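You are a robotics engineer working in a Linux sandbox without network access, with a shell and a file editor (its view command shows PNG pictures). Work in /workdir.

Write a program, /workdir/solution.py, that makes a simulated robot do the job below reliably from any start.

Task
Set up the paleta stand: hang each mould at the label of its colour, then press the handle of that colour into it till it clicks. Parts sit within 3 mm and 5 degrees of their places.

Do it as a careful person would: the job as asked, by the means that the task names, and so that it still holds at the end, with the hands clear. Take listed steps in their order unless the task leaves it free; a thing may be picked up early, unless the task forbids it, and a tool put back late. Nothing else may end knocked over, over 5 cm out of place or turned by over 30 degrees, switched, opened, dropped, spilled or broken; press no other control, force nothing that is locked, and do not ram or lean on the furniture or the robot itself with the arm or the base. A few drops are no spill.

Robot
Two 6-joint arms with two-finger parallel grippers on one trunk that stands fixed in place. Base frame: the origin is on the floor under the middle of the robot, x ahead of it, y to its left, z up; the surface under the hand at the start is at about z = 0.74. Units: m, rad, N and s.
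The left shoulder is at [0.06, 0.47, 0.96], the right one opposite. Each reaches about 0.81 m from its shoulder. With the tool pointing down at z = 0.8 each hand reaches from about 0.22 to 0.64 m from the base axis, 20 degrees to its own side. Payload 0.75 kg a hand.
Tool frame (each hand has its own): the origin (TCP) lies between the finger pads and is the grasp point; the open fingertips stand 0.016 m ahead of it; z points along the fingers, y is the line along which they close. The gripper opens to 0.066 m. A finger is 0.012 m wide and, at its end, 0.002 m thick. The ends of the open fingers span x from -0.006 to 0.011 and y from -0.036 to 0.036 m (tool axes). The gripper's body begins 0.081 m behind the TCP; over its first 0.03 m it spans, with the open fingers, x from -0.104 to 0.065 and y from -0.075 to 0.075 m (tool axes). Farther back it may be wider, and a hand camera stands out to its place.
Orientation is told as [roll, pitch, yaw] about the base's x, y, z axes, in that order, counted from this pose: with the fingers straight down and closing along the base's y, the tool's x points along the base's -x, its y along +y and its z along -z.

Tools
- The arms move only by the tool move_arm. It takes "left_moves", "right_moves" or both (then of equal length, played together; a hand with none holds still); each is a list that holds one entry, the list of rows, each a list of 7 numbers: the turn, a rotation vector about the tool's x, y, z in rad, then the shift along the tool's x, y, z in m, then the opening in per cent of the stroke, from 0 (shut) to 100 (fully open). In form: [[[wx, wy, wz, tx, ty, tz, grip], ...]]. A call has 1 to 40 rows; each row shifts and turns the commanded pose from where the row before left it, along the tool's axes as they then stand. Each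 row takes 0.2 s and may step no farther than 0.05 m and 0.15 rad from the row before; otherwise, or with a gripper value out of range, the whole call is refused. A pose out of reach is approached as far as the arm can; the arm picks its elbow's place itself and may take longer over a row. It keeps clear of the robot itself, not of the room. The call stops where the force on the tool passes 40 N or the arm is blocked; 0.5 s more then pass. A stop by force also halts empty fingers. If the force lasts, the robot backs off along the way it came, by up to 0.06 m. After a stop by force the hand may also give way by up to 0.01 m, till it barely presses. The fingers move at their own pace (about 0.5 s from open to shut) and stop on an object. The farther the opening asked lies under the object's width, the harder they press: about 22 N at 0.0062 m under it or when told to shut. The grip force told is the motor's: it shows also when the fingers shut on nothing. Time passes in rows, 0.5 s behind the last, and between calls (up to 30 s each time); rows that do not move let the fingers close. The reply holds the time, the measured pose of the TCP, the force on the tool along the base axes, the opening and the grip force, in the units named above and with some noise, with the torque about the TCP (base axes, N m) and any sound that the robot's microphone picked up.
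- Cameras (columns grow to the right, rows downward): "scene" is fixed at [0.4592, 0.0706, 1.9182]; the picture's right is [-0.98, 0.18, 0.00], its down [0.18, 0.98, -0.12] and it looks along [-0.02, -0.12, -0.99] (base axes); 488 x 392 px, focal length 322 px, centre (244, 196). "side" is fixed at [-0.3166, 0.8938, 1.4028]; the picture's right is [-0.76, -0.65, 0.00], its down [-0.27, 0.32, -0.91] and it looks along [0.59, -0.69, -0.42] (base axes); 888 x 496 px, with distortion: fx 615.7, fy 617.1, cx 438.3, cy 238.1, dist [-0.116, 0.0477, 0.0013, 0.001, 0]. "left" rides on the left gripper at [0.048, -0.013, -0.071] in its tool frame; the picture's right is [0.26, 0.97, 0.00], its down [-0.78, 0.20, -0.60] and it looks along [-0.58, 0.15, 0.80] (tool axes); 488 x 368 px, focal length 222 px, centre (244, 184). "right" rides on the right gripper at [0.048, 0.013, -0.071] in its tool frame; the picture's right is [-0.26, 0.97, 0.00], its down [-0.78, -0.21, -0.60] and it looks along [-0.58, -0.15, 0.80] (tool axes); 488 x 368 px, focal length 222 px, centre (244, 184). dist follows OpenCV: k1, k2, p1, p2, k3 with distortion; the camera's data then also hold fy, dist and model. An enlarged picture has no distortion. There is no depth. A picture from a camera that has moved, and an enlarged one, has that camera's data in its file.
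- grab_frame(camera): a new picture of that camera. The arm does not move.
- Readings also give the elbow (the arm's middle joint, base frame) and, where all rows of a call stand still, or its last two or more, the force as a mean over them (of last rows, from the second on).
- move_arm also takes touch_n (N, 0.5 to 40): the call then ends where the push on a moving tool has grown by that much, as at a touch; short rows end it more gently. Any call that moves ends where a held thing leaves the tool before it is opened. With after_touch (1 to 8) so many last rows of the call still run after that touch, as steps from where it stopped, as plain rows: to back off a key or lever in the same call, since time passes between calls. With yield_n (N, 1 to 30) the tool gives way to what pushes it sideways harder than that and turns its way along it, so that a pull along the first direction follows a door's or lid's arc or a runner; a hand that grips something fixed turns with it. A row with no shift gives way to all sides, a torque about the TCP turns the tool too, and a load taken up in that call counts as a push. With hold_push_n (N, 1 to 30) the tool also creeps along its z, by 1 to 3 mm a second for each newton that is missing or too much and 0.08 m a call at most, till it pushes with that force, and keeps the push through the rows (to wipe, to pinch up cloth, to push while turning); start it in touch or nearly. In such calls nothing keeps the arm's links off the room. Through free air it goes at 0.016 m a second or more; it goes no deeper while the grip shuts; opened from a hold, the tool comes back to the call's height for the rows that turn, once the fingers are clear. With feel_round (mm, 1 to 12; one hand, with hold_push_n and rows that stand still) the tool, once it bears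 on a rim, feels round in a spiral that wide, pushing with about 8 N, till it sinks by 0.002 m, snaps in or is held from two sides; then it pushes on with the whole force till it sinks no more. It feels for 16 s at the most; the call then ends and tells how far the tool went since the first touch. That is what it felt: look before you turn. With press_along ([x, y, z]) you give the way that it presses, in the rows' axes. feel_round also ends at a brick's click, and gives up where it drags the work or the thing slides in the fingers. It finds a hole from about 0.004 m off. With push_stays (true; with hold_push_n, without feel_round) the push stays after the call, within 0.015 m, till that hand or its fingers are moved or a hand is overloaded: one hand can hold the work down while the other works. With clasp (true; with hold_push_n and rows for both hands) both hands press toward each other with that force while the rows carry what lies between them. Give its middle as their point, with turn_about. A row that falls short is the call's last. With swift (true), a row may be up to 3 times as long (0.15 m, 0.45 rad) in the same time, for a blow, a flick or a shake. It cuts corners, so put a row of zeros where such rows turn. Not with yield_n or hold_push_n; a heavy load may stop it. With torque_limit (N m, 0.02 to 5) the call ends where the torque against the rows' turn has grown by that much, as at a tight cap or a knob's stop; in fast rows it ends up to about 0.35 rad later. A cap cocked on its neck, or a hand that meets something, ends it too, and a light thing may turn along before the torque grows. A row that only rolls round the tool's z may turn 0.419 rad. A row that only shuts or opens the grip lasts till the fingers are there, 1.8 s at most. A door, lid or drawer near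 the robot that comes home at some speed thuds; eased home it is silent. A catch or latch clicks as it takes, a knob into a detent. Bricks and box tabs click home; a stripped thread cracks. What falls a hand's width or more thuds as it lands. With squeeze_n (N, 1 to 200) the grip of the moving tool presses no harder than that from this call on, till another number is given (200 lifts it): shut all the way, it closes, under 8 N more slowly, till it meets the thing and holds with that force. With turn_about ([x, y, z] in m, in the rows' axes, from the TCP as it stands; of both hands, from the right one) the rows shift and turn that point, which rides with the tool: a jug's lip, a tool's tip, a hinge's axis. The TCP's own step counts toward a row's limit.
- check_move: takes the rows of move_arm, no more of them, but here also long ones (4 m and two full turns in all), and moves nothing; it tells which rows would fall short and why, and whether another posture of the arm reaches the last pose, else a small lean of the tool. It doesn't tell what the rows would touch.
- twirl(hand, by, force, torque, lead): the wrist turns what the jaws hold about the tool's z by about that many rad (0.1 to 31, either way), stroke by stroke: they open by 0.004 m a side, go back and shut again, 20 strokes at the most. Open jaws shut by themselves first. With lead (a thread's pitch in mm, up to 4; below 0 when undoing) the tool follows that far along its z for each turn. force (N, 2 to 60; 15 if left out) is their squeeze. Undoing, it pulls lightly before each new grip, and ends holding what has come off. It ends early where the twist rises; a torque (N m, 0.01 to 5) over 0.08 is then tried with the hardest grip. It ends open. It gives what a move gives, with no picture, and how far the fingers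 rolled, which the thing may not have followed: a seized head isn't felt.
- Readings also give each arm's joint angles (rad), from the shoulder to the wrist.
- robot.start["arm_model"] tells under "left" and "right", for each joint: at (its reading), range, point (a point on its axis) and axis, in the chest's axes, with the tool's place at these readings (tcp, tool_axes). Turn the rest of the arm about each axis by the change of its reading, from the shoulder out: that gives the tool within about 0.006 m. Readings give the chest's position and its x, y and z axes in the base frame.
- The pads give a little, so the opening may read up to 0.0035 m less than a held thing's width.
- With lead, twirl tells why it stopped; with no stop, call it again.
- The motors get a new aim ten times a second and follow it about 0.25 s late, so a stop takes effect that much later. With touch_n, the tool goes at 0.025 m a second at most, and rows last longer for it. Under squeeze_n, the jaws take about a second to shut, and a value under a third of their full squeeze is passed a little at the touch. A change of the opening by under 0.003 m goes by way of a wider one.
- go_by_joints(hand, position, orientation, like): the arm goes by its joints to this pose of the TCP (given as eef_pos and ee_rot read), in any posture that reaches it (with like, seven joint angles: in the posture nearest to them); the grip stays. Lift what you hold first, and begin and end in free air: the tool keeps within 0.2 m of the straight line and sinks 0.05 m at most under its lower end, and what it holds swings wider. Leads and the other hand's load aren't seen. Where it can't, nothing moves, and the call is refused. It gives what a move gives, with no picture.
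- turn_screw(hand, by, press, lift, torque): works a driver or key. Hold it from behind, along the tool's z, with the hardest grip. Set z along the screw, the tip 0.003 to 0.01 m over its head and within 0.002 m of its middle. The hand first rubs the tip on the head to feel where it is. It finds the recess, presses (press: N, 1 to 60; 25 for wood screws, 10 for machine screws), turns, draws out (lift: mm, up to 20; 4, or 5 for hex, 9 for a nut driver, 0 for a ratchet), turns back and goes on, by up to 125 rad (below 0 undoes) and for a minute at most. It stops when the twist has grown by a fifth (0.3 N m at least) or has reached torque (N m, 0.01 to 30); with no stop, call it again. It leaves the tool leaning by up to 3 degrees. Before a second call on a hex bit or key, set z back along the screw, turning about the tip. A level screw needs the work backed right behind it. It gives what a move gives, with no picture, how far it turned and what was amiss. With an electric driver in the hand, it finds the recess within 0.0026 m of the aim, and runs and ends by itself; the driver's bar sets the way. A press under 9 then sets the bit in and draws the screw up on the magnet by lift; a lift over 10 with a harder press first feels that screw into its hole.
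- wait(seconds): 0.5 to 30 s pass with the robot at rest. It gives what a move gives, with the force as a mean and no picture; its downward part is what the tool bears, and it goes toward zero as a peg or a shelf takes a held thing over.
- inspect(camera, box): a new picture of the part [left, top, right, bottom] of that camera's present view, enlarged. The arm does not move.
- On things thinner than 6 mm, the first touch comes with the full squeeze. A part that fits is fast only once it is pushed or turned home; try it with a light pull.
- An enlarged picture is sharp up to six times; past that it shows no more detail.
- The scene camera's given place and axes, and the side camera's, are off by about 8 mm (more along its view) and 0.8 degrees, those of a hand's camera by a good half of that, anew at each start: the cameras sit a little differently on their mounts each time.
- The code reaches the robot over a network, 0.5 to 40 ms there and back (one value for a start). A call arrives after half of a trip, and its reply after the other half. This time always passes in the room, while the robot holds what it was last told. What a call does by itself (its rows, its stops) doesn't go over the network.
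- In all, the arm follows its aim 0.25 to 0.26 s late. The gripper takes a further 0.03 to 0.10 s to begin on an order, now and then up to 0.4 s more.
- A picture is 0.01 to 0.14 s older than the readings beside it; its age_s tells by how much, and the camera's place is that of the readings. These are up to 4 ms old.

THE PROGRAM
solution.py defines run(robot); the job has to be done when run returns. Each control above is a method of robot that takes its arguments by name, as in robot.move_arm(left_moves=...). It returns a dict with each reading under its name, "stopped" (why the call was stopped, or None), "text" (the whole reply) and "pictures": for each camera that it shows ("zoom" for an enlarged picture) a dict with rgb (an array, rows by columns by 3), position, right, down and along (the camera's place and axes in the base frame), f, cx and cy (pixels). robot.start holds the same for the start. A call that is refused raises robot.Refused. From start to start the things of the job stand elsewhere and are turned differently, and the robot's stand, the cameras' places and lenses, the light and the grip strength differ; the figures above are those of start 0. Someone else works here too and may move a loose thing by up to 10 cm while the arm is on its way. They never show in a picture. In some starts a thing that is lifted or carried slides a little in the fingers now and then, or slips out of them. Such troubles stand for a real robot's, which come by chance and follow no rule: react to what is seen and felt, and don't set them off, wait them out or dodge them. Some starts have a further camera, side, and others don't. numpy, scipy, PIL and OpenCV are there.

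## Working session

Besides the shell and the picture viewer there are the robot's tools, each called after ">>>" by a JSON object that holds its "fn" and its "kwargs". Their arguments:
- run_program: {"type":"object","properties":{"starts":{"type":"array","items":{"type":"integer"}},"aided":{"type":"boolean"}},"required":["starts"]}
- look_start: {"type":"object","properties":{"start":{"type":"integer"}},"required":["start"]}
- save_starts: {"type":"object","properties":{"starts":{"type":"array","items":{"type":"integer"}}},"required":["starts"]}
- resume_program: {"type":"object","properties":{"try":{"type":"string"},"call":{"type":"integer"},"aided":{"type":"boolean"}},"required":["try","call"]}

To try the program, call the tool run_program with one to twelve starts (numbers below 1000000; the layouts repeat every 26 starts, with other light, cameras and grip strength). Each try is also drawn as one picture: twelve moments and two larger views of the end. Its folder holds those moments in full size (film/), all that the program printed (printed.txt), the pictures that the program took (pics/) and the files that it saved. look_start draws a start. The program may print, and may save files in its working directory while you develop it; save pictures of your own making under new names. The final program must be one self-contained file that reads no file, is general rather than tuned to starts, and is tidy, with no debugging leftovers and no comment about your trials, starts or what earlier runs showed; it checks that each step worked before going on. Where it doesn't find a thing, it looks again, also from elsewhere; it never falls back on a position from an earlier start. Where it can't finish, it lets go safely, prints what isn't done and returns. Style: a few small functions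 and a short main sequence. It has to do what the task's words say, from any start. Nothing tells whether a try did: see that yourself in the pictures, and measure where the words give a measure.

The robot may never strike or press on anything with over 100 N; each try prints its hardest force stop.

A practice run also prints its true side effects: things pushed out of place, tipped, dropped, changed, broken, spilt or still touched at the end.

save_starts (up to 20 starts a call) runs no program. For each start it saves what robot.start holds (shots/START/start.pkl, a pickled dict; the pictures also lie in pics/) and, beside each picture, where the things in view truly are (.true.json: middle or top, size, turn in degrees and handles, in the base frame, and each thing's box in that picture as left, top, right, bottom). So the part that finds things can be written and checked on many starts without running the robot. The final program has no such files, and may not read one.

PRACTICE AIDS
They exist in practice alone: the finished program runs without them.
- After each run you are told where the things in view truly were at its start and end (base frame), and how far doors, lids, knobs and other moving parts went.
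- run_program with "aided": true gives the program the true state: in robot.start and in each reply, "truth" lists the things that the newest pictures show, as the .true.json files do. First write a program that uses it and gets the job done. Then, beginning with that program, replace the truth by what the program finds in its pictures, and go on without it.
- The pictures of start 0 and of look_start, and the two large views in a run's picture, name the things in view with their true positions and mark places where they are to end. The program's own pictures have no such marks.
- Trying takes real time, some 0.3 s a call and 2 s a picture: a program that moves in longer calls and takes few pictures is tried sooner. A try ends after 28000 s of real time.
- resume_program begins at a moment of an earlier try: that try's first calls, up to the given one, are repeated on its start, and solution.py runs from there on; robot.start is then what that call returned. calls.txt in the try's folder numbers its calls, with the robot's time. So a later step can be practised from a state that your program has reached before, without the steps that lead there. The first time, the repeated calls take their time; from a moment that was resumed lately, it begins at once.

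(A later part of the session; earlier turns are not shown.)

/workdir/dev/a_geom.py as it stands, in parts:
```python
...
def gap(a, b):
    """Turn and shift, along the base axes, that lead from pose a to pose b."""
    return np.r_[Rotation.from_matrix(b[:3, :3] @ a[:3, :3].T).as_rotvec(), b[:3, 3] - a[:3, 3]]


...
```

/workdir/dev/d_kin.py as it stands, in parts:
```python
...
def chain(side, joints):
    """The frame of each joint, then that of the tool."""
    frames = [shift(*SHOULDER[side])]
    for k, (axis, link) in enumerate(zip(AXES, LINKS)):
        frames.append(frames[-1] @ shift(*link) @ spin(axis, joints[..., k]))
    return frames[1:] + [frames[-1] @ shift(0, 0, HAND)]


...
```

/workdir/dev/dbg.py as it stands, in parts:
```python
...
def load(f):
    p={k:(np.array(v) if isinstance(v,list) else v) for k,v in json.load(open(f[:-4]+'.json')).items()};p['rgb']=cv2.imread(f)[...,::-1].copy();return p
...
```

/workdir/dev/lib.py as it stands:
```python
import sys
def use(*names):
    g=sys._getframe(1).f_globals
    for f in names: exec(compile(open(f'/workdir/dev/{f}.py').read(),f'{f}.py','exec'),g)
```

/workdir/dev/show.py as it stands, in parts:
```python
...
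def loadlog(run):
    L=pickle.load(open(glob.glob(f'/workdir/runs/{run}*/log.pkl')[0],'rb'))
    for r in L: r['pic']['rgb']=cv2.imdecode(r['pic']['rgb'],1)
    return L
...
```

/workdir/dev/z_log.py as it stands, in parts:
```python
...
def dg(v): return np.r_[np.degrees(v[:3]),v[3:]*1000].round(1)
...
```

```bash
cd /workdir; cat runs/018_start0/printed.txt | cut -c1-200 | sed 's/  */ /g' | tail -n +8
```

```text
white mould left -7.15255318148602 0.048 [[ 59. 8.7 -80.3 36.8]
 [-80.8 6.4 -58.6 0.8]
 [ 0. 99.4 10.8 75.8]
 [ 0. 0. 0. 100. ]] [[ 0. 100. 0. 0. ]
 [ 13.1 0. -99.1 1.2]
 [-99.1 0. -13.1 -4.5]
 [ 0. 0. 0. 100. ]]
 mv 273 err [ 0.1 0.2 0.2 -0.4 0.7 -0.3] [ 1.1 0.9 -0.5 -0.2 3.9 -2.6] [ 1 1 1 1 -1 1] ["left joints allow a turn about the tool's z of: [0.524, -5.411]"]
L4 l t11 d [ 0.1 -0.1 -0.1 -1.6 1.9 1.1] ym:88/92 bo:89/90 gm:83/89 pm:85/87 wm:88/89 grip F [ 1.4 -0.3 4.3] 0.1s
 mv 122 err [-0.2 0.2 -0.1 -0.2 0.8 -1.2] [ 3.4 2.1 0.5 -6.3 -0.4 8.9] [ 1 1 1 1 -1 -1] ["left joints allow a turn about the tool's z of: [0.698, -5.411]"]
L5 l t14 d [ 0.1 0. 0. -0.3 -0.5 -0.2] ym:18/26 gm:59/62 pm:33/33 bo:34/36 wm:82/91 grip F [ 0.3 -0.8 2.1] 0.1s
 mv 24 err [ 0.4 0.2 0.3 -1.7 0.4 -0.3] [ -3.1 -0.7 2.7 8.1 4.6 -12.2] [ 1 1 1 1 -1 -1] ["left joints allow a turn about the tool's z of: [0.698, -5.411]"]
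L6 l t15 d [ 0. -0.1 -0. -0.1 -0.2 -0.3] gm:53/54 wm:77/89 grip F [-1.1 0.5 2.7] 0.1s
 mv 14 err [ 0.1 -0.2 0.1 0.1 -0.4 0.1] [-2.1 -0.4 1. 5.3 -2.3 -7. ] [ 1 1 -1 -1 -1 1] ["left joints allow a turn about the tool's z of: [0.698, -5.411]"]
L7 l t16 d [ 0. -0. -0. -0.3 0.3 0.2] gm:41/43 wm:71/88 grip F [-7.3 2.1 2.7] 0.1s
 mv 37 err [-0.3 -0.3 0.1 0.4 1. 2.1] [ 3.3 -6.9 4.7 -3.1 -4. 3.5] [ 1 -1 -1 -1 1 1] ["left joints allow a turn about the tool's z of: [0.524, -5.411]"]
L8 l t18 d [-0. -0. -0. 0.2 -0.3 -0.3] wm:65/77 ym:19/29 gm:43/44 pm:37/37 grip [-0.2 -0.1 0.1 -0.3 0. -0.3] F [-0.8 0.7 -5.5] 0.1s
open 0.045
put marks [-0.9 -inf]
 mv 329 err [ 0.1 0.1 -0.1 0.1 -0.6 0.7] [ -0.6 8.2 -17.7 0.1 12.1 1.7] [-1 1 -1 -1 1 -1] ["left joints allow a turn about the tool's z of: [1.396, -4.538]"]
L9 l t21 d [ 0.1 0.2 -0.1 0.3 -0.5 -1.1] wm:68/77 st:221/252 grip [-0.1 -0.4 0.1 -0.1 -0. -0.4] F [-11. 14. -4.] 0.1s
 mv 159 err [-0. 0.4 -0.4 -2.6 -2.9 0.4] [ -4.9 5.2 -11.5 -6.1 9.8 5. ] [-1 1 1 -1 -1 -1] ["left joints allow a turn about the tool's z of: [1.396, -4.538]"]
 mv 5 err [-0.2 0.2 0.2 -0.6 0.4 -3.5] [ 1. 2.1 8.2 -4. -10.9 -1.7] [ 1 -1 1 1 -1 -1] ["left joints allow a turn about the tool's z of: [1.396, -4.538]"]
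 mv 5 err [-0. -0.1 -0.2 1. 0.6 0.9] [ 1.6 -2. 0.8 1.3 -0.4 4.1] [ 1 -1 -1 1 1 1] ["left joints allow a turn about the tool's z of: [1.396, -4.538]"]
L10 l t26 d [-0. -0. -0. 0.1 -0. 0.1] wm:66/77 st:15/25 grip [-0. -0.1 0.1 -0.1 -0. -0.2] F [ 0.7 0.5 -4. ] 0.1s
 mv 1 err [-0.2 -0.2 0.2 1.1 0.5 1.1] [ 2. -3.5 3.1 0.3 -3.5 -0.9] [-1 -1 1 -1 -1 -1] ["left joints allow a turn about the tool's z of: [1.396, -4.538]"]
L11 l t26 d [-0. 0. 0. -0.1 0. -0.1] wm:64/77 st:25/25 grip [-0. -0.1 0. -0.1 -0. -0.1] F [ 9.9 -11.8 -3.2] 0.0s
 mv 2 err [-0.2 -0.2 0.2 -0.1 -0.5 1.1] [-0.8 -3.4 2.7 0.6 -3. -3.8] [-1 -1 1 -1 -1 -1] ["left joints allow a turn about the tool's z of: [1.396, -4.538]"]
L12 l t27 d [-0. 0. 0. -0. 0. -0.] wm:61/78 st:25/25 grip [-0. -0.1 0. -0. -0. -0.1] F [ 6.5 -5.4 -2.8] 0.1s
 mv 32 err [-0.3 -0.1 -0.1 0.3 -1.4 2.6] [-0.7 -4.4 -0.5 -1.5 -1. 1.2] [-1 1 1 -1 -1 -1] ["left joints allow a turn about the tool's z of: [1.396, -4.538]"]
 mv 2 err [-0. -0.1 -0.1 -0.1 -0.2 0.9] [-1. -3. 2.9 1.8 -1.8 -0.4] [-1 1 1 -1 -1 -1] ["left joints allow a turn about the tool's z of: [1.396, -4.538]"]
L13 l t29 d [ 0. -0. -0. 0. 0. 0.1] wm:61/78 st:21/21 grip [-0. -0. -0. -0. 0. -0.] F [ 2.2 -1.3 2.4] 0.3s
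 mv 38 err [ 0.4 0.2 0.3 1.1 1.6 -1.8] [ 3.1 7. -7.3 0.9 8.3 -1.4] [-1 -1 -1 -1 1 -1] ["left joints allow a turn about the tool's z of: [1.396, -4.538]"]
L14 l t32 d [-0.1 0. 0. -0.1 -0.4 0.2] st:23/24 wm:84/91 grip F [ 0.1 0.1 -5.3] 0.0s
off seat [-0.2 0.1 0.3 2.9 0.8 0.9]
white mould right -0.1851628390872624 0.056 None [[ 0. -100. 0. 0. ]
 [ -86.6 0. -50. 0.9]
 [ 50. 0. -86.6 -0.1]
 [ 0. 0. 0. 100. ]]
 mv 647 err [ 0.5 -0.4 -0.3 -0.5 -1.2 0.2] [-22.3 -10.4 1.7 4.2 -2.6 -15.5] [ 1 -1 1 -1 1 -1] ["left joints allow a turn about the tool's z of: [2.967, -2.967]"]
 mv 562 err [-0.5 0.1 0. -1.4 -3.3 -3.1] [ 1.1 -0.8 11.6 -4. 1.9 4.4] [ 1 1 1 -1 -1 1] ["right joints allow a turn about the tool's z of: [0.873, -5.061]"]
L15 r t46 d [ -1.3 1.6 1.5 -11.7 -4. -8.7] gm:75/88 ym:88/103 st:318/392 wm:110/116 grip F [-0.3 -3.4 2.8] 0.1s
 mv 104 err [-0.2 0.2 -0. -0.1 0.6 0.3] [ 0.6 -0.8 -4. 15.5 -5.1 -16.2] [-1 1 -1 -1 1 1] ["right joints allow a turn about the tool's z of: [0.524, -5.411]"]
L16 r t48 d [-0.1 0. 0. 0.4 -0.2 -0.1] bo:6/20 gm:18/23 ym:62/95 st:73/139 wm:44/103 grip F [-3.3 -5.4 5.5] 0.5s
 mv 23 err [-0.3 -0.2 0.4 -1.1 -0.7 -0.7] [ 1.1 -0.4 5.2 -8.8 2.3 0.6] [-1 1 -1 -1 -1 -1] ["right joints allow a turn about the tool's z of: [0.524, -5.411]"]
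L17 r t49 d [-0. -0. 0. 0.2 -0.1 -0.5] gm:17/23 ym:45/67 st:63/105 wm:43/101 grip F [-4.5 -6.4 4.2] 0.4s
 mv 14 err [-0.1 0.1 0.1 -0.2 -0.8 0.1] [-1.1 -2.4 3.4 -2.2 -2.2 -0.3] [-1 1 -1 1 -1 -1] ["right joints allow a turn about the tool's z of: [0.524, -5.411]"]
L18 r t50 d [-0. -0. 0. 0.2 -0.1 -0.1] ym:14/37 st:50/85 wm:51/101 grip F [-4.8 -6.5 4.2] 0.3s
 mv 37 err [ 0.3 0.1 -0.2 0.3 -0.2 2. ] [-0.5 -4.7 2.1 0.8 0.1 4.9] [-1 -1 1 1 -1 -1] ["right joints allow a turn about the tool's z of: [0.698, -5.236]"]
L19 r t53 d [0. 0. 0. 0. 0. 0.] wm:73/95 bo:5/37 st:0/59 grip [ 0.3 0.8 0.4 -2.5 -0.3 -1.4] F [ 3.5 7.1 -6.9] 0.3s
open 0.0551
put marks [-inf -0.]
 mv 313 err [-0. 0.1 -0. -0.2 -0.4 0.8] [-0.9 -0.4 -2.9 2.3 4.3 -2.7] [-1 -1 -1 1 1 -1] ["right joints allow a turn about the tool's z of: [4.887, -1.047]"]
L20 r t60 d [ 0.1 0.2 -0.3 -1.5 0.5 -0.3] wm:77/96 ho:63/73 wh:30/31 st:52/86 grip [-0. 0. 0. 0.4 -0. -0.4] F [ 0.5 0.5 -4.8] 0.2s
 mv 156 err [ 0. 0.1 -0.4 0.5 -0.2 0.3] [-1.2 2.9 -6.9 3.5 7.5 1.9] [-1 1 1 -1 -1 1] ["right joints allow a turn about the tool's z of: [4.887, -1.222]"]
L21 r t63 d [-0. 0.1 0.2 0.2 1.3 -1.9] wm:83/97 ho:25/25 st:90/126 grip [-0. -0.5 0. 0. -0.2 0. ] F [1.7 1.3 3.9] 0.2s
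 mv 4 err [-0. -0.1 -0.1 0.6 -0.7 -1.3] [-1.3 1.9 2. -2.8 -3.2 3. ] [ 1 -1 1 -1 -1 1] ["right joints allow a turn about the tool's z of: [4.887, -1.222]"]
L22 r t64 d [-0.1 0. 0.1 0.1 -0. -0.4] wm:84/97 ho:25/25 st:95/144 grip [-0. -0.2 -0. -0. -0.2 0. ] F [ 6.7 6.4 -2.6] 0.1s
 mv 5 err [-0.3 -0.1 -0.2 -1.3 -2.3 0.1] [ 0.8 -5.4 9.7 -6.6 1.7 7.7] [ 1 -1 1 -1 1 1] ["right joints allow a turn about the tool's z of: [4.887, -1.222]"]
 mv 4 err [ 0.1 0. 0.2 -0.1 1.4 1.1] [ 1.6 -0.1 -4.2 2.6 1.9 -4.9] [ 1 1 -1 1 -1 -1] ["right joints allow a turn about the tool's z of: [4.887, -1.222]"]
 mv 1 err [ 0.2 -0. 0.3 0.8 1.4 0.4] [-0.3 1.8 -4.5 2.8 -2.3 -5.9] [-1 1 1 -1 -1 1] ["right joints allow a turn about the tool's z of: [4.887, -1.222]"]
 mv 3 err [-0.2 -0. -0.1 0.5 -1.3 -0.8] [-1.8 0.5 2.6 -3.2 -1.1 1.4] [-1 -1 1 -1 1 1] ["right joints allow a turn about the tool's z of: [4.887, -1.222]"]
L23 r t66 d [ 0. 0. 0. 0.2 0.1 -0.1] wm:85/98 ho:25/25 st:99/144 grip [-0.1 -0. -0.1 -0.1 -0.2 0.1] F [ 7.8 8.7 -2. ] 0.1s
 mv 2 err [-0. -0.1 -0.3 0.2 0. -0.8] [ 1. 2.8 -1. -4.1 1.1 8.3] [ 1 -1 1 -1 -1 1] ["right joints allow a turn about the tool's z of: [4.887, -1.222]"]
L24 r t68 d [-0. -0. 0. 0.2 -0.2 -0.1] wm:87/99 ho:25/25 st:110/143 grip [-0.1 -0.1 -0.1 -0. -0.2 0.1] F [ 5. 5.6 -2. ] 0.1s
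 mv 2 err [-0. 0. -0.2 0.2 0.4 -0.9] [ 0.7 4. -3.4 -0.3 2.4 4.3] [ 1 -1 1 -1 -1 -1] ["right joints allow a turn about the tool's z of: [4.887, -1.222]"]
L25 r t68 d [ 0. 0. 0. 0. 0.1 -0.1] wm:86/99 ho:25/25 st:109/143 grip [-0.1 -0.1 -0. -0. -0.1 0.1] F [ 4.5 6.4 -3.3] 0.2s
 mv 39 err [ 0.2 0.2 0.1 -0.4 1.1 0.2] [ 0.2 -0.4 -1.9 7.1 -1.1 -6. ] [ 1 1 1 -1 -1 1] ["right joints allow a turn about the tool's z of: [4.712, -1.222]"]
L26 r t70 d [ 0.1 -0. 0. -0. 0.8 -0.3] wm:86/99 ho:21/21 st:67/110 grip [-0. -0. -0. -0. -0.1 0. ] F [1.7 1. 3. ] 0.1s
 mv 3 err [ 0.2 -0.2 -0.1 -0.3 0.6 -0.2] [ 1.2 -0.8 2.6 -2.6 -4.3 6.5] [ 1 -1 1 -1 -1 1] ["right joints allow a turn about the tool's z of: [4.712, -1.222]"]
L27 r t70 d [-0. 0. 0. -0.1 0.1 -0.1] wm:86/99 ho:20/21 st:65/105 grip [-0. 0. -0. -0. -0.1 0. ] F [ 6.5 7.7 -3.4] 0.2s
 mv 3 err [ 0.2 -0. 0.2 -0.9 0.8 0.8] [ 1.5 -4.2 4. 1.3 -4.5 -0.9] [ 1 -1 1 1 1 -1] ["right joints allow a turn about the tool's z of: [4.712, -1.222]"]
L28 r t71 d [-0. 0. 0. 0.1 -0.1 -0. ] wm:86/99 ho:20/21 st:68/107 grip [-0. 0. -0. -0. -0. 0.] F [ 6.4 7.7 -4.3] 0.1s
 mv 2 err [ 0.3 -0.1 -0. -0.9 0.7 1. ] [ 1.4 -4.4 3.7 1.5 -3.1 3.4] [ 1 -1 1 1 1 1] ["right joints allow a turn about the tool's z of: [4.712, -1.222]"]
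L29 r t72 d [-0. -0. 0. 0.1 0.1 -0. ] wm:86/99 ho:20/21 st:68/108 grip [-0. 0. -0. -0. -0. 0.] F [ 4.7 5.2 -4.3] 0.2s
 mv 2 err [ 0.3 -0.2 -0.1 -1. 0.7 1.1] [ 2.5 -4.4 3.9 -1.5 -2.3 7. ] [ 1 -1 1 -1 1 1] ["right joints allow a turn about the tool's z of: [4.712, -1.222]"]
L30 r t73 d [-0. -0. -0. 0.1 0. -0. ] wm:88/100 ho:20/21 st:70/108 grip [-0. 0. -0. -0. -0. 0.] F [ 3.6 5.5 -5.1] 0.2s
 mv 35 err [ 0.7 -0.1 0.2 0.7 2.8 4.1] [-0.2 -6.7 -5.5 11.7 -2.3 -9.8] [ 1 1 1 -1 -1 1] ["right joints allow a turn about the tool's z of: [4.712, -1.396]"]
 mv 2 err [ 0.1 -0.4 0.4 0.5 2.1 2.7] [ 3.3 -3.2 -2.6 -5. -0.1 0. ] [ 1 1 1 -1 1 1] ["right joints allow a turn about the tool's z of: [4.712, -1.396]"]
 mv 1 err [-0.1 -0.4 0.4 0.2 2.2 2.2] [ 4.6 -1.9 -2.3 -7.6 0.7 1.1] [-1 1 1 1 1 1] ["right joints allow a turn about the tool's z of: [4.712, -1.396]"]
 mv 1 err [-0.2 -0.3 0.5 -0.6 2.5 1.1] [ 6.5 0.2 -2.1 -7.9 1.9 2.2] [-1 1 1 1 1 1] ["right joints allow a turn about the tool's z of: [4.712, -1.396]"]
L31 r t77 d [-0. -0. 0.1 -0.2 0.3 0. ] wm:84/100 ho:1/17 st:73/130 grip [-0. -0.3 -0. 0.1 -0. 0. ] F [0.3 2.1 5.7] 0.2s
 mv 3 err [ 0.2 -0.1 0.3 -0.6 2.7 -0.4] [ 4.3 2.2 -1.7 -2. -4.2 2.7] [-1 -1 1 -1 -1 1] ["right joints allow a turn about the tool's z of: [4.712, -1.396]"]
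 mv 1 err [ 0.4 0.1 -0. -0.9 2.1 0.3] [ 2.4 -0.5 -1.7 6.5 -2.1 -0.2] [-1 -1 1 1 1 -1] ["right joints allow a turn about the tool's z of: [4.712, -1.396]"]
 mv 1 err [ 0.2 -0. 0.1 -0.8 1.8 0.9] [ 3.1 -1.5 -1.1 2.3 -0.3 0.6] [-1 -1 1 -1 1 -1] ["right joints allow a turn about the tool's z of: [4.712, -1.396]"]
 mv 1 err [ 0.1 -0.1 0.3 -0.4 1.4 1.3] [ 2.6 -2.4 -0.1 -0.6 -0.9 -1.1] [-1 -1 1 -1 1 -1] ["right joints allow a turn about the tool's z of: [4.712, -1.396]"]
L32 r t80 d [ 0.1 -0. 0. 0.2 0.7 0. ] wm:83/100 ho:17/17 st:72/130 grip [-0. -0.2 -0. 0. -0. 0. ] F [ 6.9 14.5 -2.2] 0.1s
 mv 2 err [ 0.1 -0. 0.4 -0.2 1.5 2.1] [ 1.4 -4. -1.2 3.7 -0.6 -8.4] [-1 -1 1 -1 1 1] ["right joints allow a turn about the tool's z of: [4.712, -1.396]"]
 mv 1 err [ 0.2 -0.2 0.1 0.1 1.3 2.5] [ 1.8 -3.9 -1.9 0.4 1.4 -0.1] [-1 1 1 -1 1 1] ["right joints allow a turn about the tool's z of: [4.712, -1.396]"]
 mv 0 err [ 0.2 -0.3 0.1 0.1 1.4 2.2] [ 2.6 -3.4 -1.2 -2.8 0.8 3.5] [-1 1 1 -1 1 1] ["right joints allow a turn about the tool's z of: [4.712, -1.396]"]
 mv 1 err [ 0. -0.2 0.2 -0.2 1.3 1.8] [ 2.4 -3. -0.7 -1.2 0.5 -1.7] [-1 1 1 1 1 -1] ["right joints allow a turn about the tool's z of: [4.712, -1.396]"]
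L33 r t83 d [ 0. -0. 0. -0. 0.3 -0.1] wm:80/100 ho:17/17 st:72/129 grip [-0. -0.2 -0. 0. -0. 0. ] F [ 3.5 11.5 6.4] 0.1s
 mv 3 err [ 0.1 0. 0.3 0.1 1.9 -0.8] [ 1.7 3.6 -3.8 1.5 -2.7 -2.8] [-1 1 1 -1 -1 1] ["right joints allow a turn about the tool's z of: [4.712, -1.396]"]
 mv 3 err [-0. -0.1 0.3 -0.2 -0.6 -0.8] [-0.7 -1.1 5.9 -4.3 -6.4 0.7] [-1 -1 1 -1 1 1] ["right joints allow a turn about the tool's z of: [4.712, -1.396]"]
L34 r t84 d [-0.1 0. -0. -0.2 -0.3 -0. ] wm:82/100 ho:17/17 st:67/127 grip [-0. -0.1 -0. 0. -0. 0. ] F [ 6.2 15.4 -1.2] 0.1s
 mv 34 err [-0.9 0.7 -0.9 -0.4 -6.5 -7.3] [-7.3 11.5 6.3 -0.4 7. 6.2] [ 1 -1 1 1 1 -1] ["right joints allow a turn about the tool's z of: [4.712, -1.396]"]
L35 r t86 d [-0. 0. -0. -0.1 -0.1 0. ] ho:18/22 st:119/157 wm:32/99 grip F [ 6.5 8.3 -3.5] 0.2s
off seat [ 0. 0. -179.8 1.4 0. 2.4]
white handle right 2.2494369718074645 0.024 None [[ 0. -100. 0. 0. ]
 [-100. 0. 0. 0.3]
 [ 0. 0. -100. 4.2]
 [ 0. 0. 0. 100. ]]
 mv 252 err [ 0. 0.6 -0.8 0.7 -9.7 -1. ] [-21. 1.6 0.9 2.7 8. -6.2] [-1 -1 -1 1 1 1] ["right joints allow a turn about the tool's z of: [2.793, -3.142]"]
L36 r t93 d [-0.1 0.1 -0. -0.4 -0.4 -0.3] st:22/45 ho:28/78 wh:37/65 grip F [ 0.3 -0.1 -5.2] 0.2s
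 mv 124 err [ 0.1 1.4 -0.2 -1.9 0.2 -5.5] [-1.6 15.6 -6.9 7.4 14.5 0.4] [ 1 1 1 1 -1 1] ["right joints allow a turn about the tool's z of: [2.793, -3.142]"]
 mv 2 err [-0.1 0.4 -0.1 -1.1 -0.7 -4.1] [-0.9 5.6 5.1 0.2 -2.8 1.2] [ 1 -1 1 -1 -1 1] ["right joints allow a turn about the tool's z of: [2.793, -3.142]"]
L37 r t96 d [-0.7 -0.1 -0. -0.6 -6.1 -1.3] ho:18/63 wh:57/58 grip F [ 9.6 1.6 -1.8] 0.2s
 mv 9 err [-0.4 0.4 -0.1 -1.9 -0.6 -0.2] [ 1.5 -1. 2.5 -4.5 6.5 4.2] [ 1 -1 -1 1 1 1] ["right joints allow a turn about the tool's z of: [2.793, -3.142]"]
L38 r t97 d [ 0. -0.1 -0.2 0.1 -0.2 -0.2] st:22/23 ho:27/66 wh:63/63 grip F [ 0.7 -0.4 -4.4] 0.1s
 mv 27 err [ 0.1 0.3 0.3 -0.4 1.5 -1.8] [ 1.8 5.6 -3.4 3.8 2.9 -4. ] [ 1 1 1 1 -1 -1] ["right joints allow a turn about the tool's z of: [2.793, -3.142]"]
 mv 9 err [ 0.1 0.2 -0.9 1.9 -7.4 -2.4] [-16.7 5.3 -0.5 2.6 -1.6 -1.1] [-1 -1 1 -1 -1 1] ["right joints allow a turn about the tool's z of: [2.793, -3.142]"]
 mv 6 err [-0.4 0.6 -0.2 -1.3 -2.5 -1.7] [-2.8 3.3 0.4 -3.7 7.3 1.6] [ 1 -1 1 -1 1 1] ["right joints allow a turn about the tool's z of: [2.793, -3.142]"]
 mv 3 err [-0.2 0.1 0.1 -0.5 0.3 -0.4] [ 2.3 0.5 0.7 -3.8 0.8 1.8] [ 1 -1 1 1 -1 -1] ["right joints allow a turn about the tool's z of: [2.793, -3.142]"]
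L39 r t100 d [-0. 0.1 0. -0.5 0.3 -0.2] ho:27/59 wh:30/57 grip F [10.7 2.9 -0.7] 0.2s
 mv 16 err [ 0.3 -0.1 -0.8 1.5 -5. 0.3] [-12.7 -1.1 0.9 5.1 -2. -0.8] [-1 1 1 1 -1 -1] ["right joints allow a turn about the tool's z of: [2.793, -3.142]"]
 mv 5 err [-0. 0.2 0. -0.8 -1.6 -1.6] [-2.8 0.7 4.5 0.3 -1.8 -3.3] [ 1 1 1 -1 1 -1] ["right joints allow a turn about the tool's z of: [2.793, -3.142]"]
 mv 2 err [-0. 0.2 0.3 0.3 -0.7 -0.9] [-1.7 3.8 -3.6 0.2 3.1 -6.2] [ 1 1 -1 -1 1 1] ["right joints allow a turn about the tool's z of: [2.793, -3.142]"]
L40 r t102 d [-0. 0. 0. -0.2 1.4 -0.1] ho:22/45 wh:50/51 grip F [-10.2 -2.7 0.2] 0.1s
 mv 82 err [ 0.1 -0.3 -0.1 -0.1 0.1 1.9] [ 0.5 -5.7 3. -0.7 -3.2 2.5] [ 1 -1 -1 -1 1 1] ["right joints allow a turn about the tool's z of: [2.793, -3.142]"]
L41 r t105 d [-0.3 0. -0. -0.1 -0.5 0.2] wh:50/56 st:14/31 ho:31/57 grip [-0.2 0.1 0.1 -0.1 0.3 -0.2] F [-0.1 -0.5 -4.6] 0.1s
open 0.023
put marks [0. 0.]
 mv 216 err [ 0.1 -0.3 0. -0.1 0.5 2.4] [ 1.3 -0.1 -8.1 -1.1 2.6 0.4] [ 1 1 -1 1 1 1] ["right joints allow a turn about the tool's z of: [2.094, -3.84]"]
L42 r t107 d [ 0.1 -0.2 0.3 0.1 1.1 0.8] wh:52/58 ho:83/92 st:136/242 wm:78/102 grip [-0.1 0.2 -0.1 0. 0.2 -0. ] F [-15.1 -10.7 -9.4] 0.2s
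 mv 102 err [ 0.3 -0.3 0.3 -0.3 2.3 1.8] [ 3.6 -2.3 -2. 0.8 -3.2 -1.5] [ 1 1 1 1 -1 1] ["right joints allow a turn about the tool's z of: [2.094, -3.84]"]
 mv 5 err [-0.1 0.3 -0.1 1.3 -1.6 -0.9] [-4.6 5.4 -6.1 1.6 6. -3. ] [-1 1 1 1 1 1] ["right joints allow a turn about the tool's z of: [2.094, -3.84]"]
 mv 1 err [-0.2 0.5 -0.1 0.4 -2.3 -1.7] [-4.5 3.7 -0.7 1.2 5.9 -3. ] [ 1 -1 1 -1 -1 1] ["right joints allow a turn about the tool's z of: [2.094, -3.84]"]
 mv 3 err [ 0.2 -0.1 -0.1 -0.3 -1. 0.8] [-2. -5.8 7.2 1.9 -3.9 -0.3] [ 1 -1 1 -1 -1 1] ["right joints allow a turn about the tool's z of: [2.094, -3.84]"]
L43 r t111 d [ 0.3 -0.1 -0.3 0.9 1.9 1.5] wh:51/57 ho:51/100 st:124/187 wm:48/50 grip [-0.1 -0. 0.1 -0.1 0.1 -0.1] F [14.8 8.6 1.3] 0.4s
 mv 1 err [ 0. -0.2 -0.2 0.2 0.4 1.5] [ 1.2 -1.9 -1.8 -2.1 -0. 4. ] [ 1 1 1 -1 -1 -1] ["right joints allow a turn about the tool's z of: [2.094, -3.84]"]
L44 r t113 d [-0. 0. -0.1 0.2 0.4 0.1] wh:51/57 ho:56/101 st:147/187 wm:45/50 grip [-0. 0. 0.1 -0. 0.1 -0. ] F [2.7 1.8 1.8] 0.4s
 mv 4 err [-0.1 0. -0. 0.3 -0.8 -1.3] [-1.3 0.8 2.8 -0.8 -2.2 -0.7] [-1 1 1 -1 -1 -1] ["right joints allow a turn about the tool's z of: [2.094, -3.84]"]
L45 r t114 d [-0. 0. -0. 0.1 0.2 0.1] wh:51/57 ho:54/101 st:142/181 wm:45/48 grip [ 0. 0. 0. -0. 0.1 -0. ] F [2.2 1.4 2.6] 0.2s
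 mv 46 err [-0.1 -0. 0. 0.5 -0.8 2.6] [-1.3 -2.4 -4.8 -1.4 7.1 -1.1] [-1 1 1 -1 -1 -1] ["right joints allow a turn about the tool's z of: [2.094, -3.84]"]
 mv 2 err [ 0.1 -0.2 -0. 0.6 -0.6 0.7] [-1.3 -2.8 2.7 -0.9 -3.5 -1. ] [-1 1 1 -1 -1 -1] ["right joints allow a turn about the tool's z of: [2.094, -3.84]"]
L46 r t116 d [ 0.1 0. -0.1 0.2 0. -0.3] wh:52/56 ho:27/48 st:108/158 wm:28/29 grip [ 0. -0.1 0.1 0. 0.1 -0.1] F [1.7 0.2 4.7] 0.4s
 mv 22 err [ 0. -0.1 -0.2 0.4 -0.6 -0.5] [-1.3 -0.2 1.9 -0.4 -2.6 1.9] [-1 1 1 -1 -1 -1] ["right joints allow a turn about the tool's z of: [2.094, -3.84]"]
L47 r t117 d [ 0. 0.1 -0.1 -0.1 0. -0.3] wh:52/57 ho:24/37 st:107/147 grip [ 0. 0.1 0. 0. 0. -0. ] F [2. 1.7 2.7] 0.3s
 mv 2 err [-0.1 0.1 -0. 0.1 -0.2 -0.2] [-0.5 1.7 -2.4 -0.2 2.8 -0.4] [-1 1 1 -1 -1 -1] ["right joints allow a turn about the tool's z of: [2.094, -3.84]"]
L48 r t118 d [ 0. 0. -0. 0. 0. -0.2] wh:52/57 ho:25/37 st:105/145 grip [ 0. 0.1 0. 0. 0. -0. ] F [0.2 1.3 2.5] 0.2s
0 seat [ 0.2 0.1 -0.3 0.4 -0.2 6.1] F [0.2 1.3 2.5] ["right joints allow a turn about the tool's z of: [2.094, -3.84]"] ['stopped', 'text', 'time_s', "right joints allow a turn about the tool's z o
 mv 2 err [-0. 0.1 -0. -0.2 -0.5 -0.5] [-0.8 0.2 1.3 0.7 0.6 -0.5] [-1 1 1 -1 -1 -1] ["right joints allow a turn about the tool's z of: [2.094, -3.84]"]
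L49 r t119 d [ 0. 0. -0. 0.1 -0.1 -0.2] wh:51/57 ho:24/35 st:103/142 grip [ 0. -0. 0. -0. 0. -0.] F [1.8 2. 3.6] 0.3s
1 seat [ 0.2 0.2 -0.4 -0.2 -0.3 4.2] F [1.8 2. 3.6] ["right joints allow a turn about the tool's z of: [2.094, -3.84]"] ['stopped', 'text', 'time_s', "right joints allow a turn about the tool's z o
 mv 2 err [ 0. 0.1 -0.1 -0.3 -0.8 -0.2] [-1.6 -0.9 2.5 1.5 0.4 -0.9] [-1 1 1 -1 -1 -1] ["right joints allow a turn about the tool's z of: [2.094, -3.84]"]
L50 r t120 d [ 0.1 0. -0. 0.1 0. -0.1] wh:48/57 ho:25/36 st:99/140 grip [ 0. -0. 0. -0. 0. -0.] F [1.5 1.3 4.2] 0.2s
2 seat [ 0.2 0.1 -0.5 -0.3 -0.4 2.3] F [1.5 1.3 4.2] ["right joints allow a turn about the tool's z of: [2.094, -3.84]"] ['stopped', 'text', 'time_s', "right joints allow a turn about the tool's z o
L51 r t121 d [-0. 0. -0. -0.1 -0.2 -0.1] wh:49/57 ho:26/35 st:99/140 grip [ 0. -0. 0. 0. 0. -0.] F [-0.5 -0.3 5.1] 0.3s
3 seat [ 0.2 0. -0.5 0.4 0.3 1.6] F [-0.5 -0.3 5.1] ["right joints allow a turn about the tool's z of: [2.094, -3.84]"] ['stopped', 'text', 'time_s', "right joints allow a turn about the tool's 
L52 r t122 d [ 0. 0. -0. -0.1 -0. -0.1] wh:40/57 ho:25/35 st:101/140 grip [ 0.1 0. 0. 0. -0. -0. ] F [ 0.9 0.8 11.6] 0.3s
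4 seat [ 0.2 0.1 -0.5 0.4 0.2 0.5] F [ 0.9 0.8 11.6] ["right joints allow a turn about the tool's z of: [2.094, -3.84]", 'heard: snap'] ['stopped', 'text', 'time_s', "right joints allow a turn ab
L53 r t123 d [ 0. 0. 0. -0.1 -0. 0. ] wh:39/57 ho:25/35 st:96/139 grip [ 0.1 0.1 0. 0.1 -0.1 -0. ] F [ 3.9 2.1 16.7] 0.3s
5 seat [ 0.2 0.1 -0.5 0.7 0.2 0.3] F [ 3.9 2.1 16.7] ["right joints allow a turn about the tool's z of: [2.094, -3.84]"] ['stopped', 'text', 'time_s', "right joints allow a turn about the tool's 
L54 r t124 d [ 0. 0. -0. -0. -0.1 0. ] wh:37/57 ho:25/34 st:102/139 grip [ 0.2 0.1 0. 0.1 -0.1 -0.1] F [ 3. 1.8 19.3] 0.3s
6 seat [ 0.3 0. -0.5 1.3 0.7 0.4] F [ 3. 1.8 19.3] ["right joints allow a turn about the tool's z of: [2.094, -3.84]"] ['stopped', 'text', 'time_s', "right joints allow a turn about the tool's 
L55 r t125 d [ 0. -0. 0. 0. -0.1 -0. ] wh:41/57 ho:26/35 st:103/139 grip [ 0.2 0.1 0. 0.1 -0.1 -0. ] F [ 0.1 -0.5 20.7] 0.3s
7 seat [ 0.3 0. -0.6 1.5 0.8 0.4] F [ 0.1 -0.5 20.7] ["right joints allow a turn about the tool's z of: [2.094, -3.84]"] ['stopped', 'text', 'time_s', "right joints allow a turn about the tool's 
L56 r t126 d [ 0. 0. 0. -0. -0.1 -0. ] wh:40/58 ho:26/35 st:103/138 wm:7/12 grip [ 0.2 0.2 -0. 0.1 -0.1 -0.1] F [ 0.9 -0.8 23.9] 0.3s
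8 seat [ 0.3 0.1 -0.5 1.7 0.7 0.4] F [ 0.9 -0.8 23.9] ["right joints allow a turn about the tool's z of: [2.094, -3.84]"] ['stopped', 'text', 'time_s', "right joints allow a turn about the tool's 
L57 r t127 d [ 0. -0. 0. 0.1 -0.1 0.1] wh:37/58 ho:27/35 st:98/135 wm:7/12 grip [ 0.2 0.3 -0. 0.2 -0.1 -0.1] F [-0.8 -2.1 24.8] 0.3s
9 seat [ 0.3 0.2 -0.5 2.1 0.6 0.2] F [-0.8 -2.1 24.8] ["right joints allow a turn about the tool's z of: [2.094, -3.84]"] ['stopped', 'text', 'time_s', "right joints allow a turn about the tool's 
L58 r t128 d [ 0. -0. -0. 0. 0.1 -0.1] wh:38/59 ho:25/34 st:98/133 wm:7/12 grip [ 0.6 1.5 -0.1 1.1 -0.4 -1.2] F [-3.9 -3.9 23.3] 0.3s
10 seat [ 0.3 1.6 -0.4 1.9 0.4 0.8] F [-3.9 -3.9 23.3] ["right joints allow a turn about the tool's z of: [2.094, -3.84]"] ['stopped', 'text', 'time_s', "right joints allow a turn about the tool's
L59 r t130 d [ 0. 0. 0. -0. -0. -0.1] wh:32/57 ho:25/32 st:94/130 wm:7/12 grip [ 0.1 0.2 0. 0.2 -0. -0.5] F [-3.9 -4. 22.8] 0.3s
11 seat [ 0.4 1.6 -0.4 2.4 0.3 -0.8] F [-3.9 -4. 22.8] ["right joints allow a turn about the tool's z of: [2.094, -3.84]"] ['stopped', 'text', 'time_s', "right joints allow a turn about the tool's
L60 r t131 d [-0. -0.1 0. 0.2 -0.1 0. ] wh:30/56 ho:25/32 st:57/125 wm:21/52 grip [-0.5 2. 0. -0.1 0.3 -1.8] F [-3.7 -3.6 19.5] 0.5s
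12 seat [ 1.3 3.6 -0.4 2.3 0.2 -4.9] F [-3.7 -3.6 19.5] ["right joints allow a turn about the tool's z of: [2.094, -3.84]"] ['stopped', 'text', 'time_s', "right joints allow a turn about the tool's
L61 r t132 d [ 0. 0. -0. -0.2 0.1 -0.1] wh:19/53 ho:23/32 st:84/122 wm:13/51 grip [-0.2 0.5 0.1 0. 0.2 -0.4] F [ 0.7 -1.1 19.9] 0.3s
13 seat [ 1.8 3.9 -0.4 2.7 0.6 -8.1] F [ 0.7 -1.1 19.9] ["right joints allow a turn about the tool's z of: [2.094, -3.84]"] ['stopped', 'text', 'time_s', "right joints allow a turn about the tool's
L62 r t133 d [ 0. 0. -0. -0.1 -0. -0.1] wh:19/53 ho:24/31 st:85/121 wm:13/51 grip [-0.3 0.3 0.1 -0. 0.2 -0.3] F [-3.4 -4.2 20.6] 0.4s
14 seat [ 2.2 4.1 -0.3 2.9 0.9 -9.3] F [-3.4 -4.2 20.6] ["right joints allow a turn about the tool's z of: [2.094, -3.84]"] ['stopped', 'text', 'time_s', "right joints allow a turn about the tool's
L63 r t134 d [ 0. 0. -0. -0.2 0. 0. ] wh:16/52 ho:21/29 st:75/113 wm:15/50 grip [-0. -0.1 -0. 0.2 -0. 0.2] F [ 1. -1.1 18.6] 0.4s
15 seat [ 2.2 4. -0.3 3. 0.6 -13.5] F [ 1. -1.1 18.6] ["right joints allow a turn about the tool's z of: [2.094, -3.84]"] ['stopped', 'text', 'time_s', "right joints allow a turn about the 
 mv 39 err [ 0.3 -0.4 0. 1.4 1.4 -0.6] [ 0.5 2.1 -1.3 0.5 -8.5 -0.4] [-1 -1 -1 -1 1 -1] ["right joints allow a turn about the tool's z of: [2.094, -3.84]"]
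L64 r t137 d [-0.1 -0.1 0. 0.3 -0.4 0.2] ho:30/38 st:109/146 wm:34/70 wh:11/15 grip F [ 0.6 0.4 -5. ] 0.3s
off seat [ 3.3 4.6 0.1 3.4 -0.3 -13.2]
 mv 551 err [-0.3 -0.2 0.4 -1.8 0.9 1.2] [ -4. -8.1 -2.5 -1. 4.3 -11.4] [-1 -1 1 1 1 -1] ["right joints allow a turn about the tool's z of: [2.967, -2.967]"]
```

```bash
cd /workdir/dev
cat > t_mv.py <<'E'
from lib import use
use('a_geom','b_shapes','c_fit','d_kin','dbg')
from show import loadlog
np.set_printoptions(precision=1)
L=loadlog('018');M=pickle.load(open(glob.glob('/workdir/runs/018*/moves.pkl')[0],'rb'))
for i,r in enumerate(L):
    m=[m for m in M if m['look']==i]
    if m and i%2: print(i,(r['joints']-m[-1]['q'])*1000,dg(gap(chain(r['side'],m[-1]['q'])[-1],chain(r['side'],r['joints'])[-1])),r['pic']['age_s'])
print({k:v for k,v in L[3]['pic'].items() if k!='rgb'})
E
python3 t_mv.py; python3 show.py 018 15 16 19 31 35 36 39 47 52
```

```text
5 [-2.3  2.6 -4.   6.3  1.9 -7.2] [ 0.2 -0.1  0.1  0.7 -0.4 -0.2] 0.018
7 [-1.4  4.  -6.3  4.4  3.  -5.9] [ 0.2 -0.   0.1  1.1 -0.4 -0.3] 0.043
9 [  0.4   9.6 -16.5   2.4  10.5   0.4] [ 0.2  0.   0.   0.9 -0.  -0.4] 0.022
11 [ 0.5  5.  -9.5  2.1  7.3  0. ] [ 0.2  0.  -0.   0.9 -0.  -0.1] 0.039
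13 [ 0.2  4.8 -8.8  2.8  5.6 -1.5] [ 0.2 -0.1  0.   0.9 -0.2 -0.3] 0.031
15 [-1.5  2.5 -2.9  2.4  0.7 -2.9] [-0.1 -0.  -0.1  1.   0.1 -0.3] 0.049
17 [-2.1  2.1 -2.4 -3.2  0.1  1.1] [ 0.  -0.1 -0.   1.1  0.  -0.3] 0.042
19 [-1.   2.6 -2.5  0.   2.1  0.2] [ 0.  -0.1 -0.1  1.  -0.1 -0.4] 0.022
21 [-2.   3.9 -8.   0.7  0.1 -3.2] [ 0.1 -0.1  0.   2.   0.7  0.5] 0.04
23 [-2.2  4.4 -8.6  2.3  0.9 -4. ] [ 0.1 -0.  -0.   1.8  0.8  0.3] 0.034
25 [-1.8  3.5 -7.3  1.5  0.6 -3.3] [ 0.1 -0.   0.   1.6  0.7  0.4] 0.046
27 [-2.5  3.3 -7.4  0.7 -0.9 -4.1] [ 0.1 -0.1  0.1  2.2  0.7  0.5] 0.022
29 [-1.6  3.2 -7.3  0.7  1.3 -3.6] [ 0.  -0.1  0.   1.7  0.6  0.6] 0.044
31 [-2.6  3.  -7.3  2.9  0.5 -6. ] [ 0.1 -0.   0.   1.9  0.5  0.4] 0.036
33 [-1.8  3.7 -7.7  1.3  0.3 -3.8] [ 0.1 -0.1  0.   1.9  0.8  0.3] 0.03
35 [-1.6  3.3 -7.6  1.2  2.  -2.4] [ 0.1 -0.1 -0.1  1.6  0.7  0.5] 0.044
37 [ 0.2 -0.5  1.4  0.4 -1.9  0.5] [ 0.  -0.1 -0.  -0.   0.1 -0.2] 0.036
39 [-0.1 -1.1  1.2  0.4 -1.8 -0.4] [ 0.  -0.1  0.   0.1  0.1  0.2] 0.025
41 [ 0.4 -0.3  0.3 -0.8 -0.9  1. ] [-0.  -0.1 -0.   0.1  0.1  0. ] 0.046
43 [ 0.8 -0.8  0.8 -1.2 -0.9  0.5] [-0.  -0.1  0.  -0.1  0.1  0.2] 0.04
45 [ 0.6 -1.4  2.7 -0.5 -1.9  0.7] [-0.  -0.  -0.  -0.3  0.1 -0.1] 0.047
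47 [ 0.4 -1.4  1.9  0.2 -2.6  0.3] [ 0.1 -0.1  0.  -0.   0.2  0.2] 0.044
49 [ 0.7 -0.9  0.8  0.5 -1.   0.8] [ 0.1 -0.  -0.  -0.2  0.4  0.2] 0.022
{'position': array([ 0.3, -0.2,  1.1]), 'right': array([ 0.3,  1. , -0. ]), 'down': array([ 0.8, -0.2,  0.6]), 'along': array([ 0.6, -0.2, -0.8]), 'f': 222.3, 'cx': 244.0, 'cy': 184.0, 'age_s': 0.018}
```

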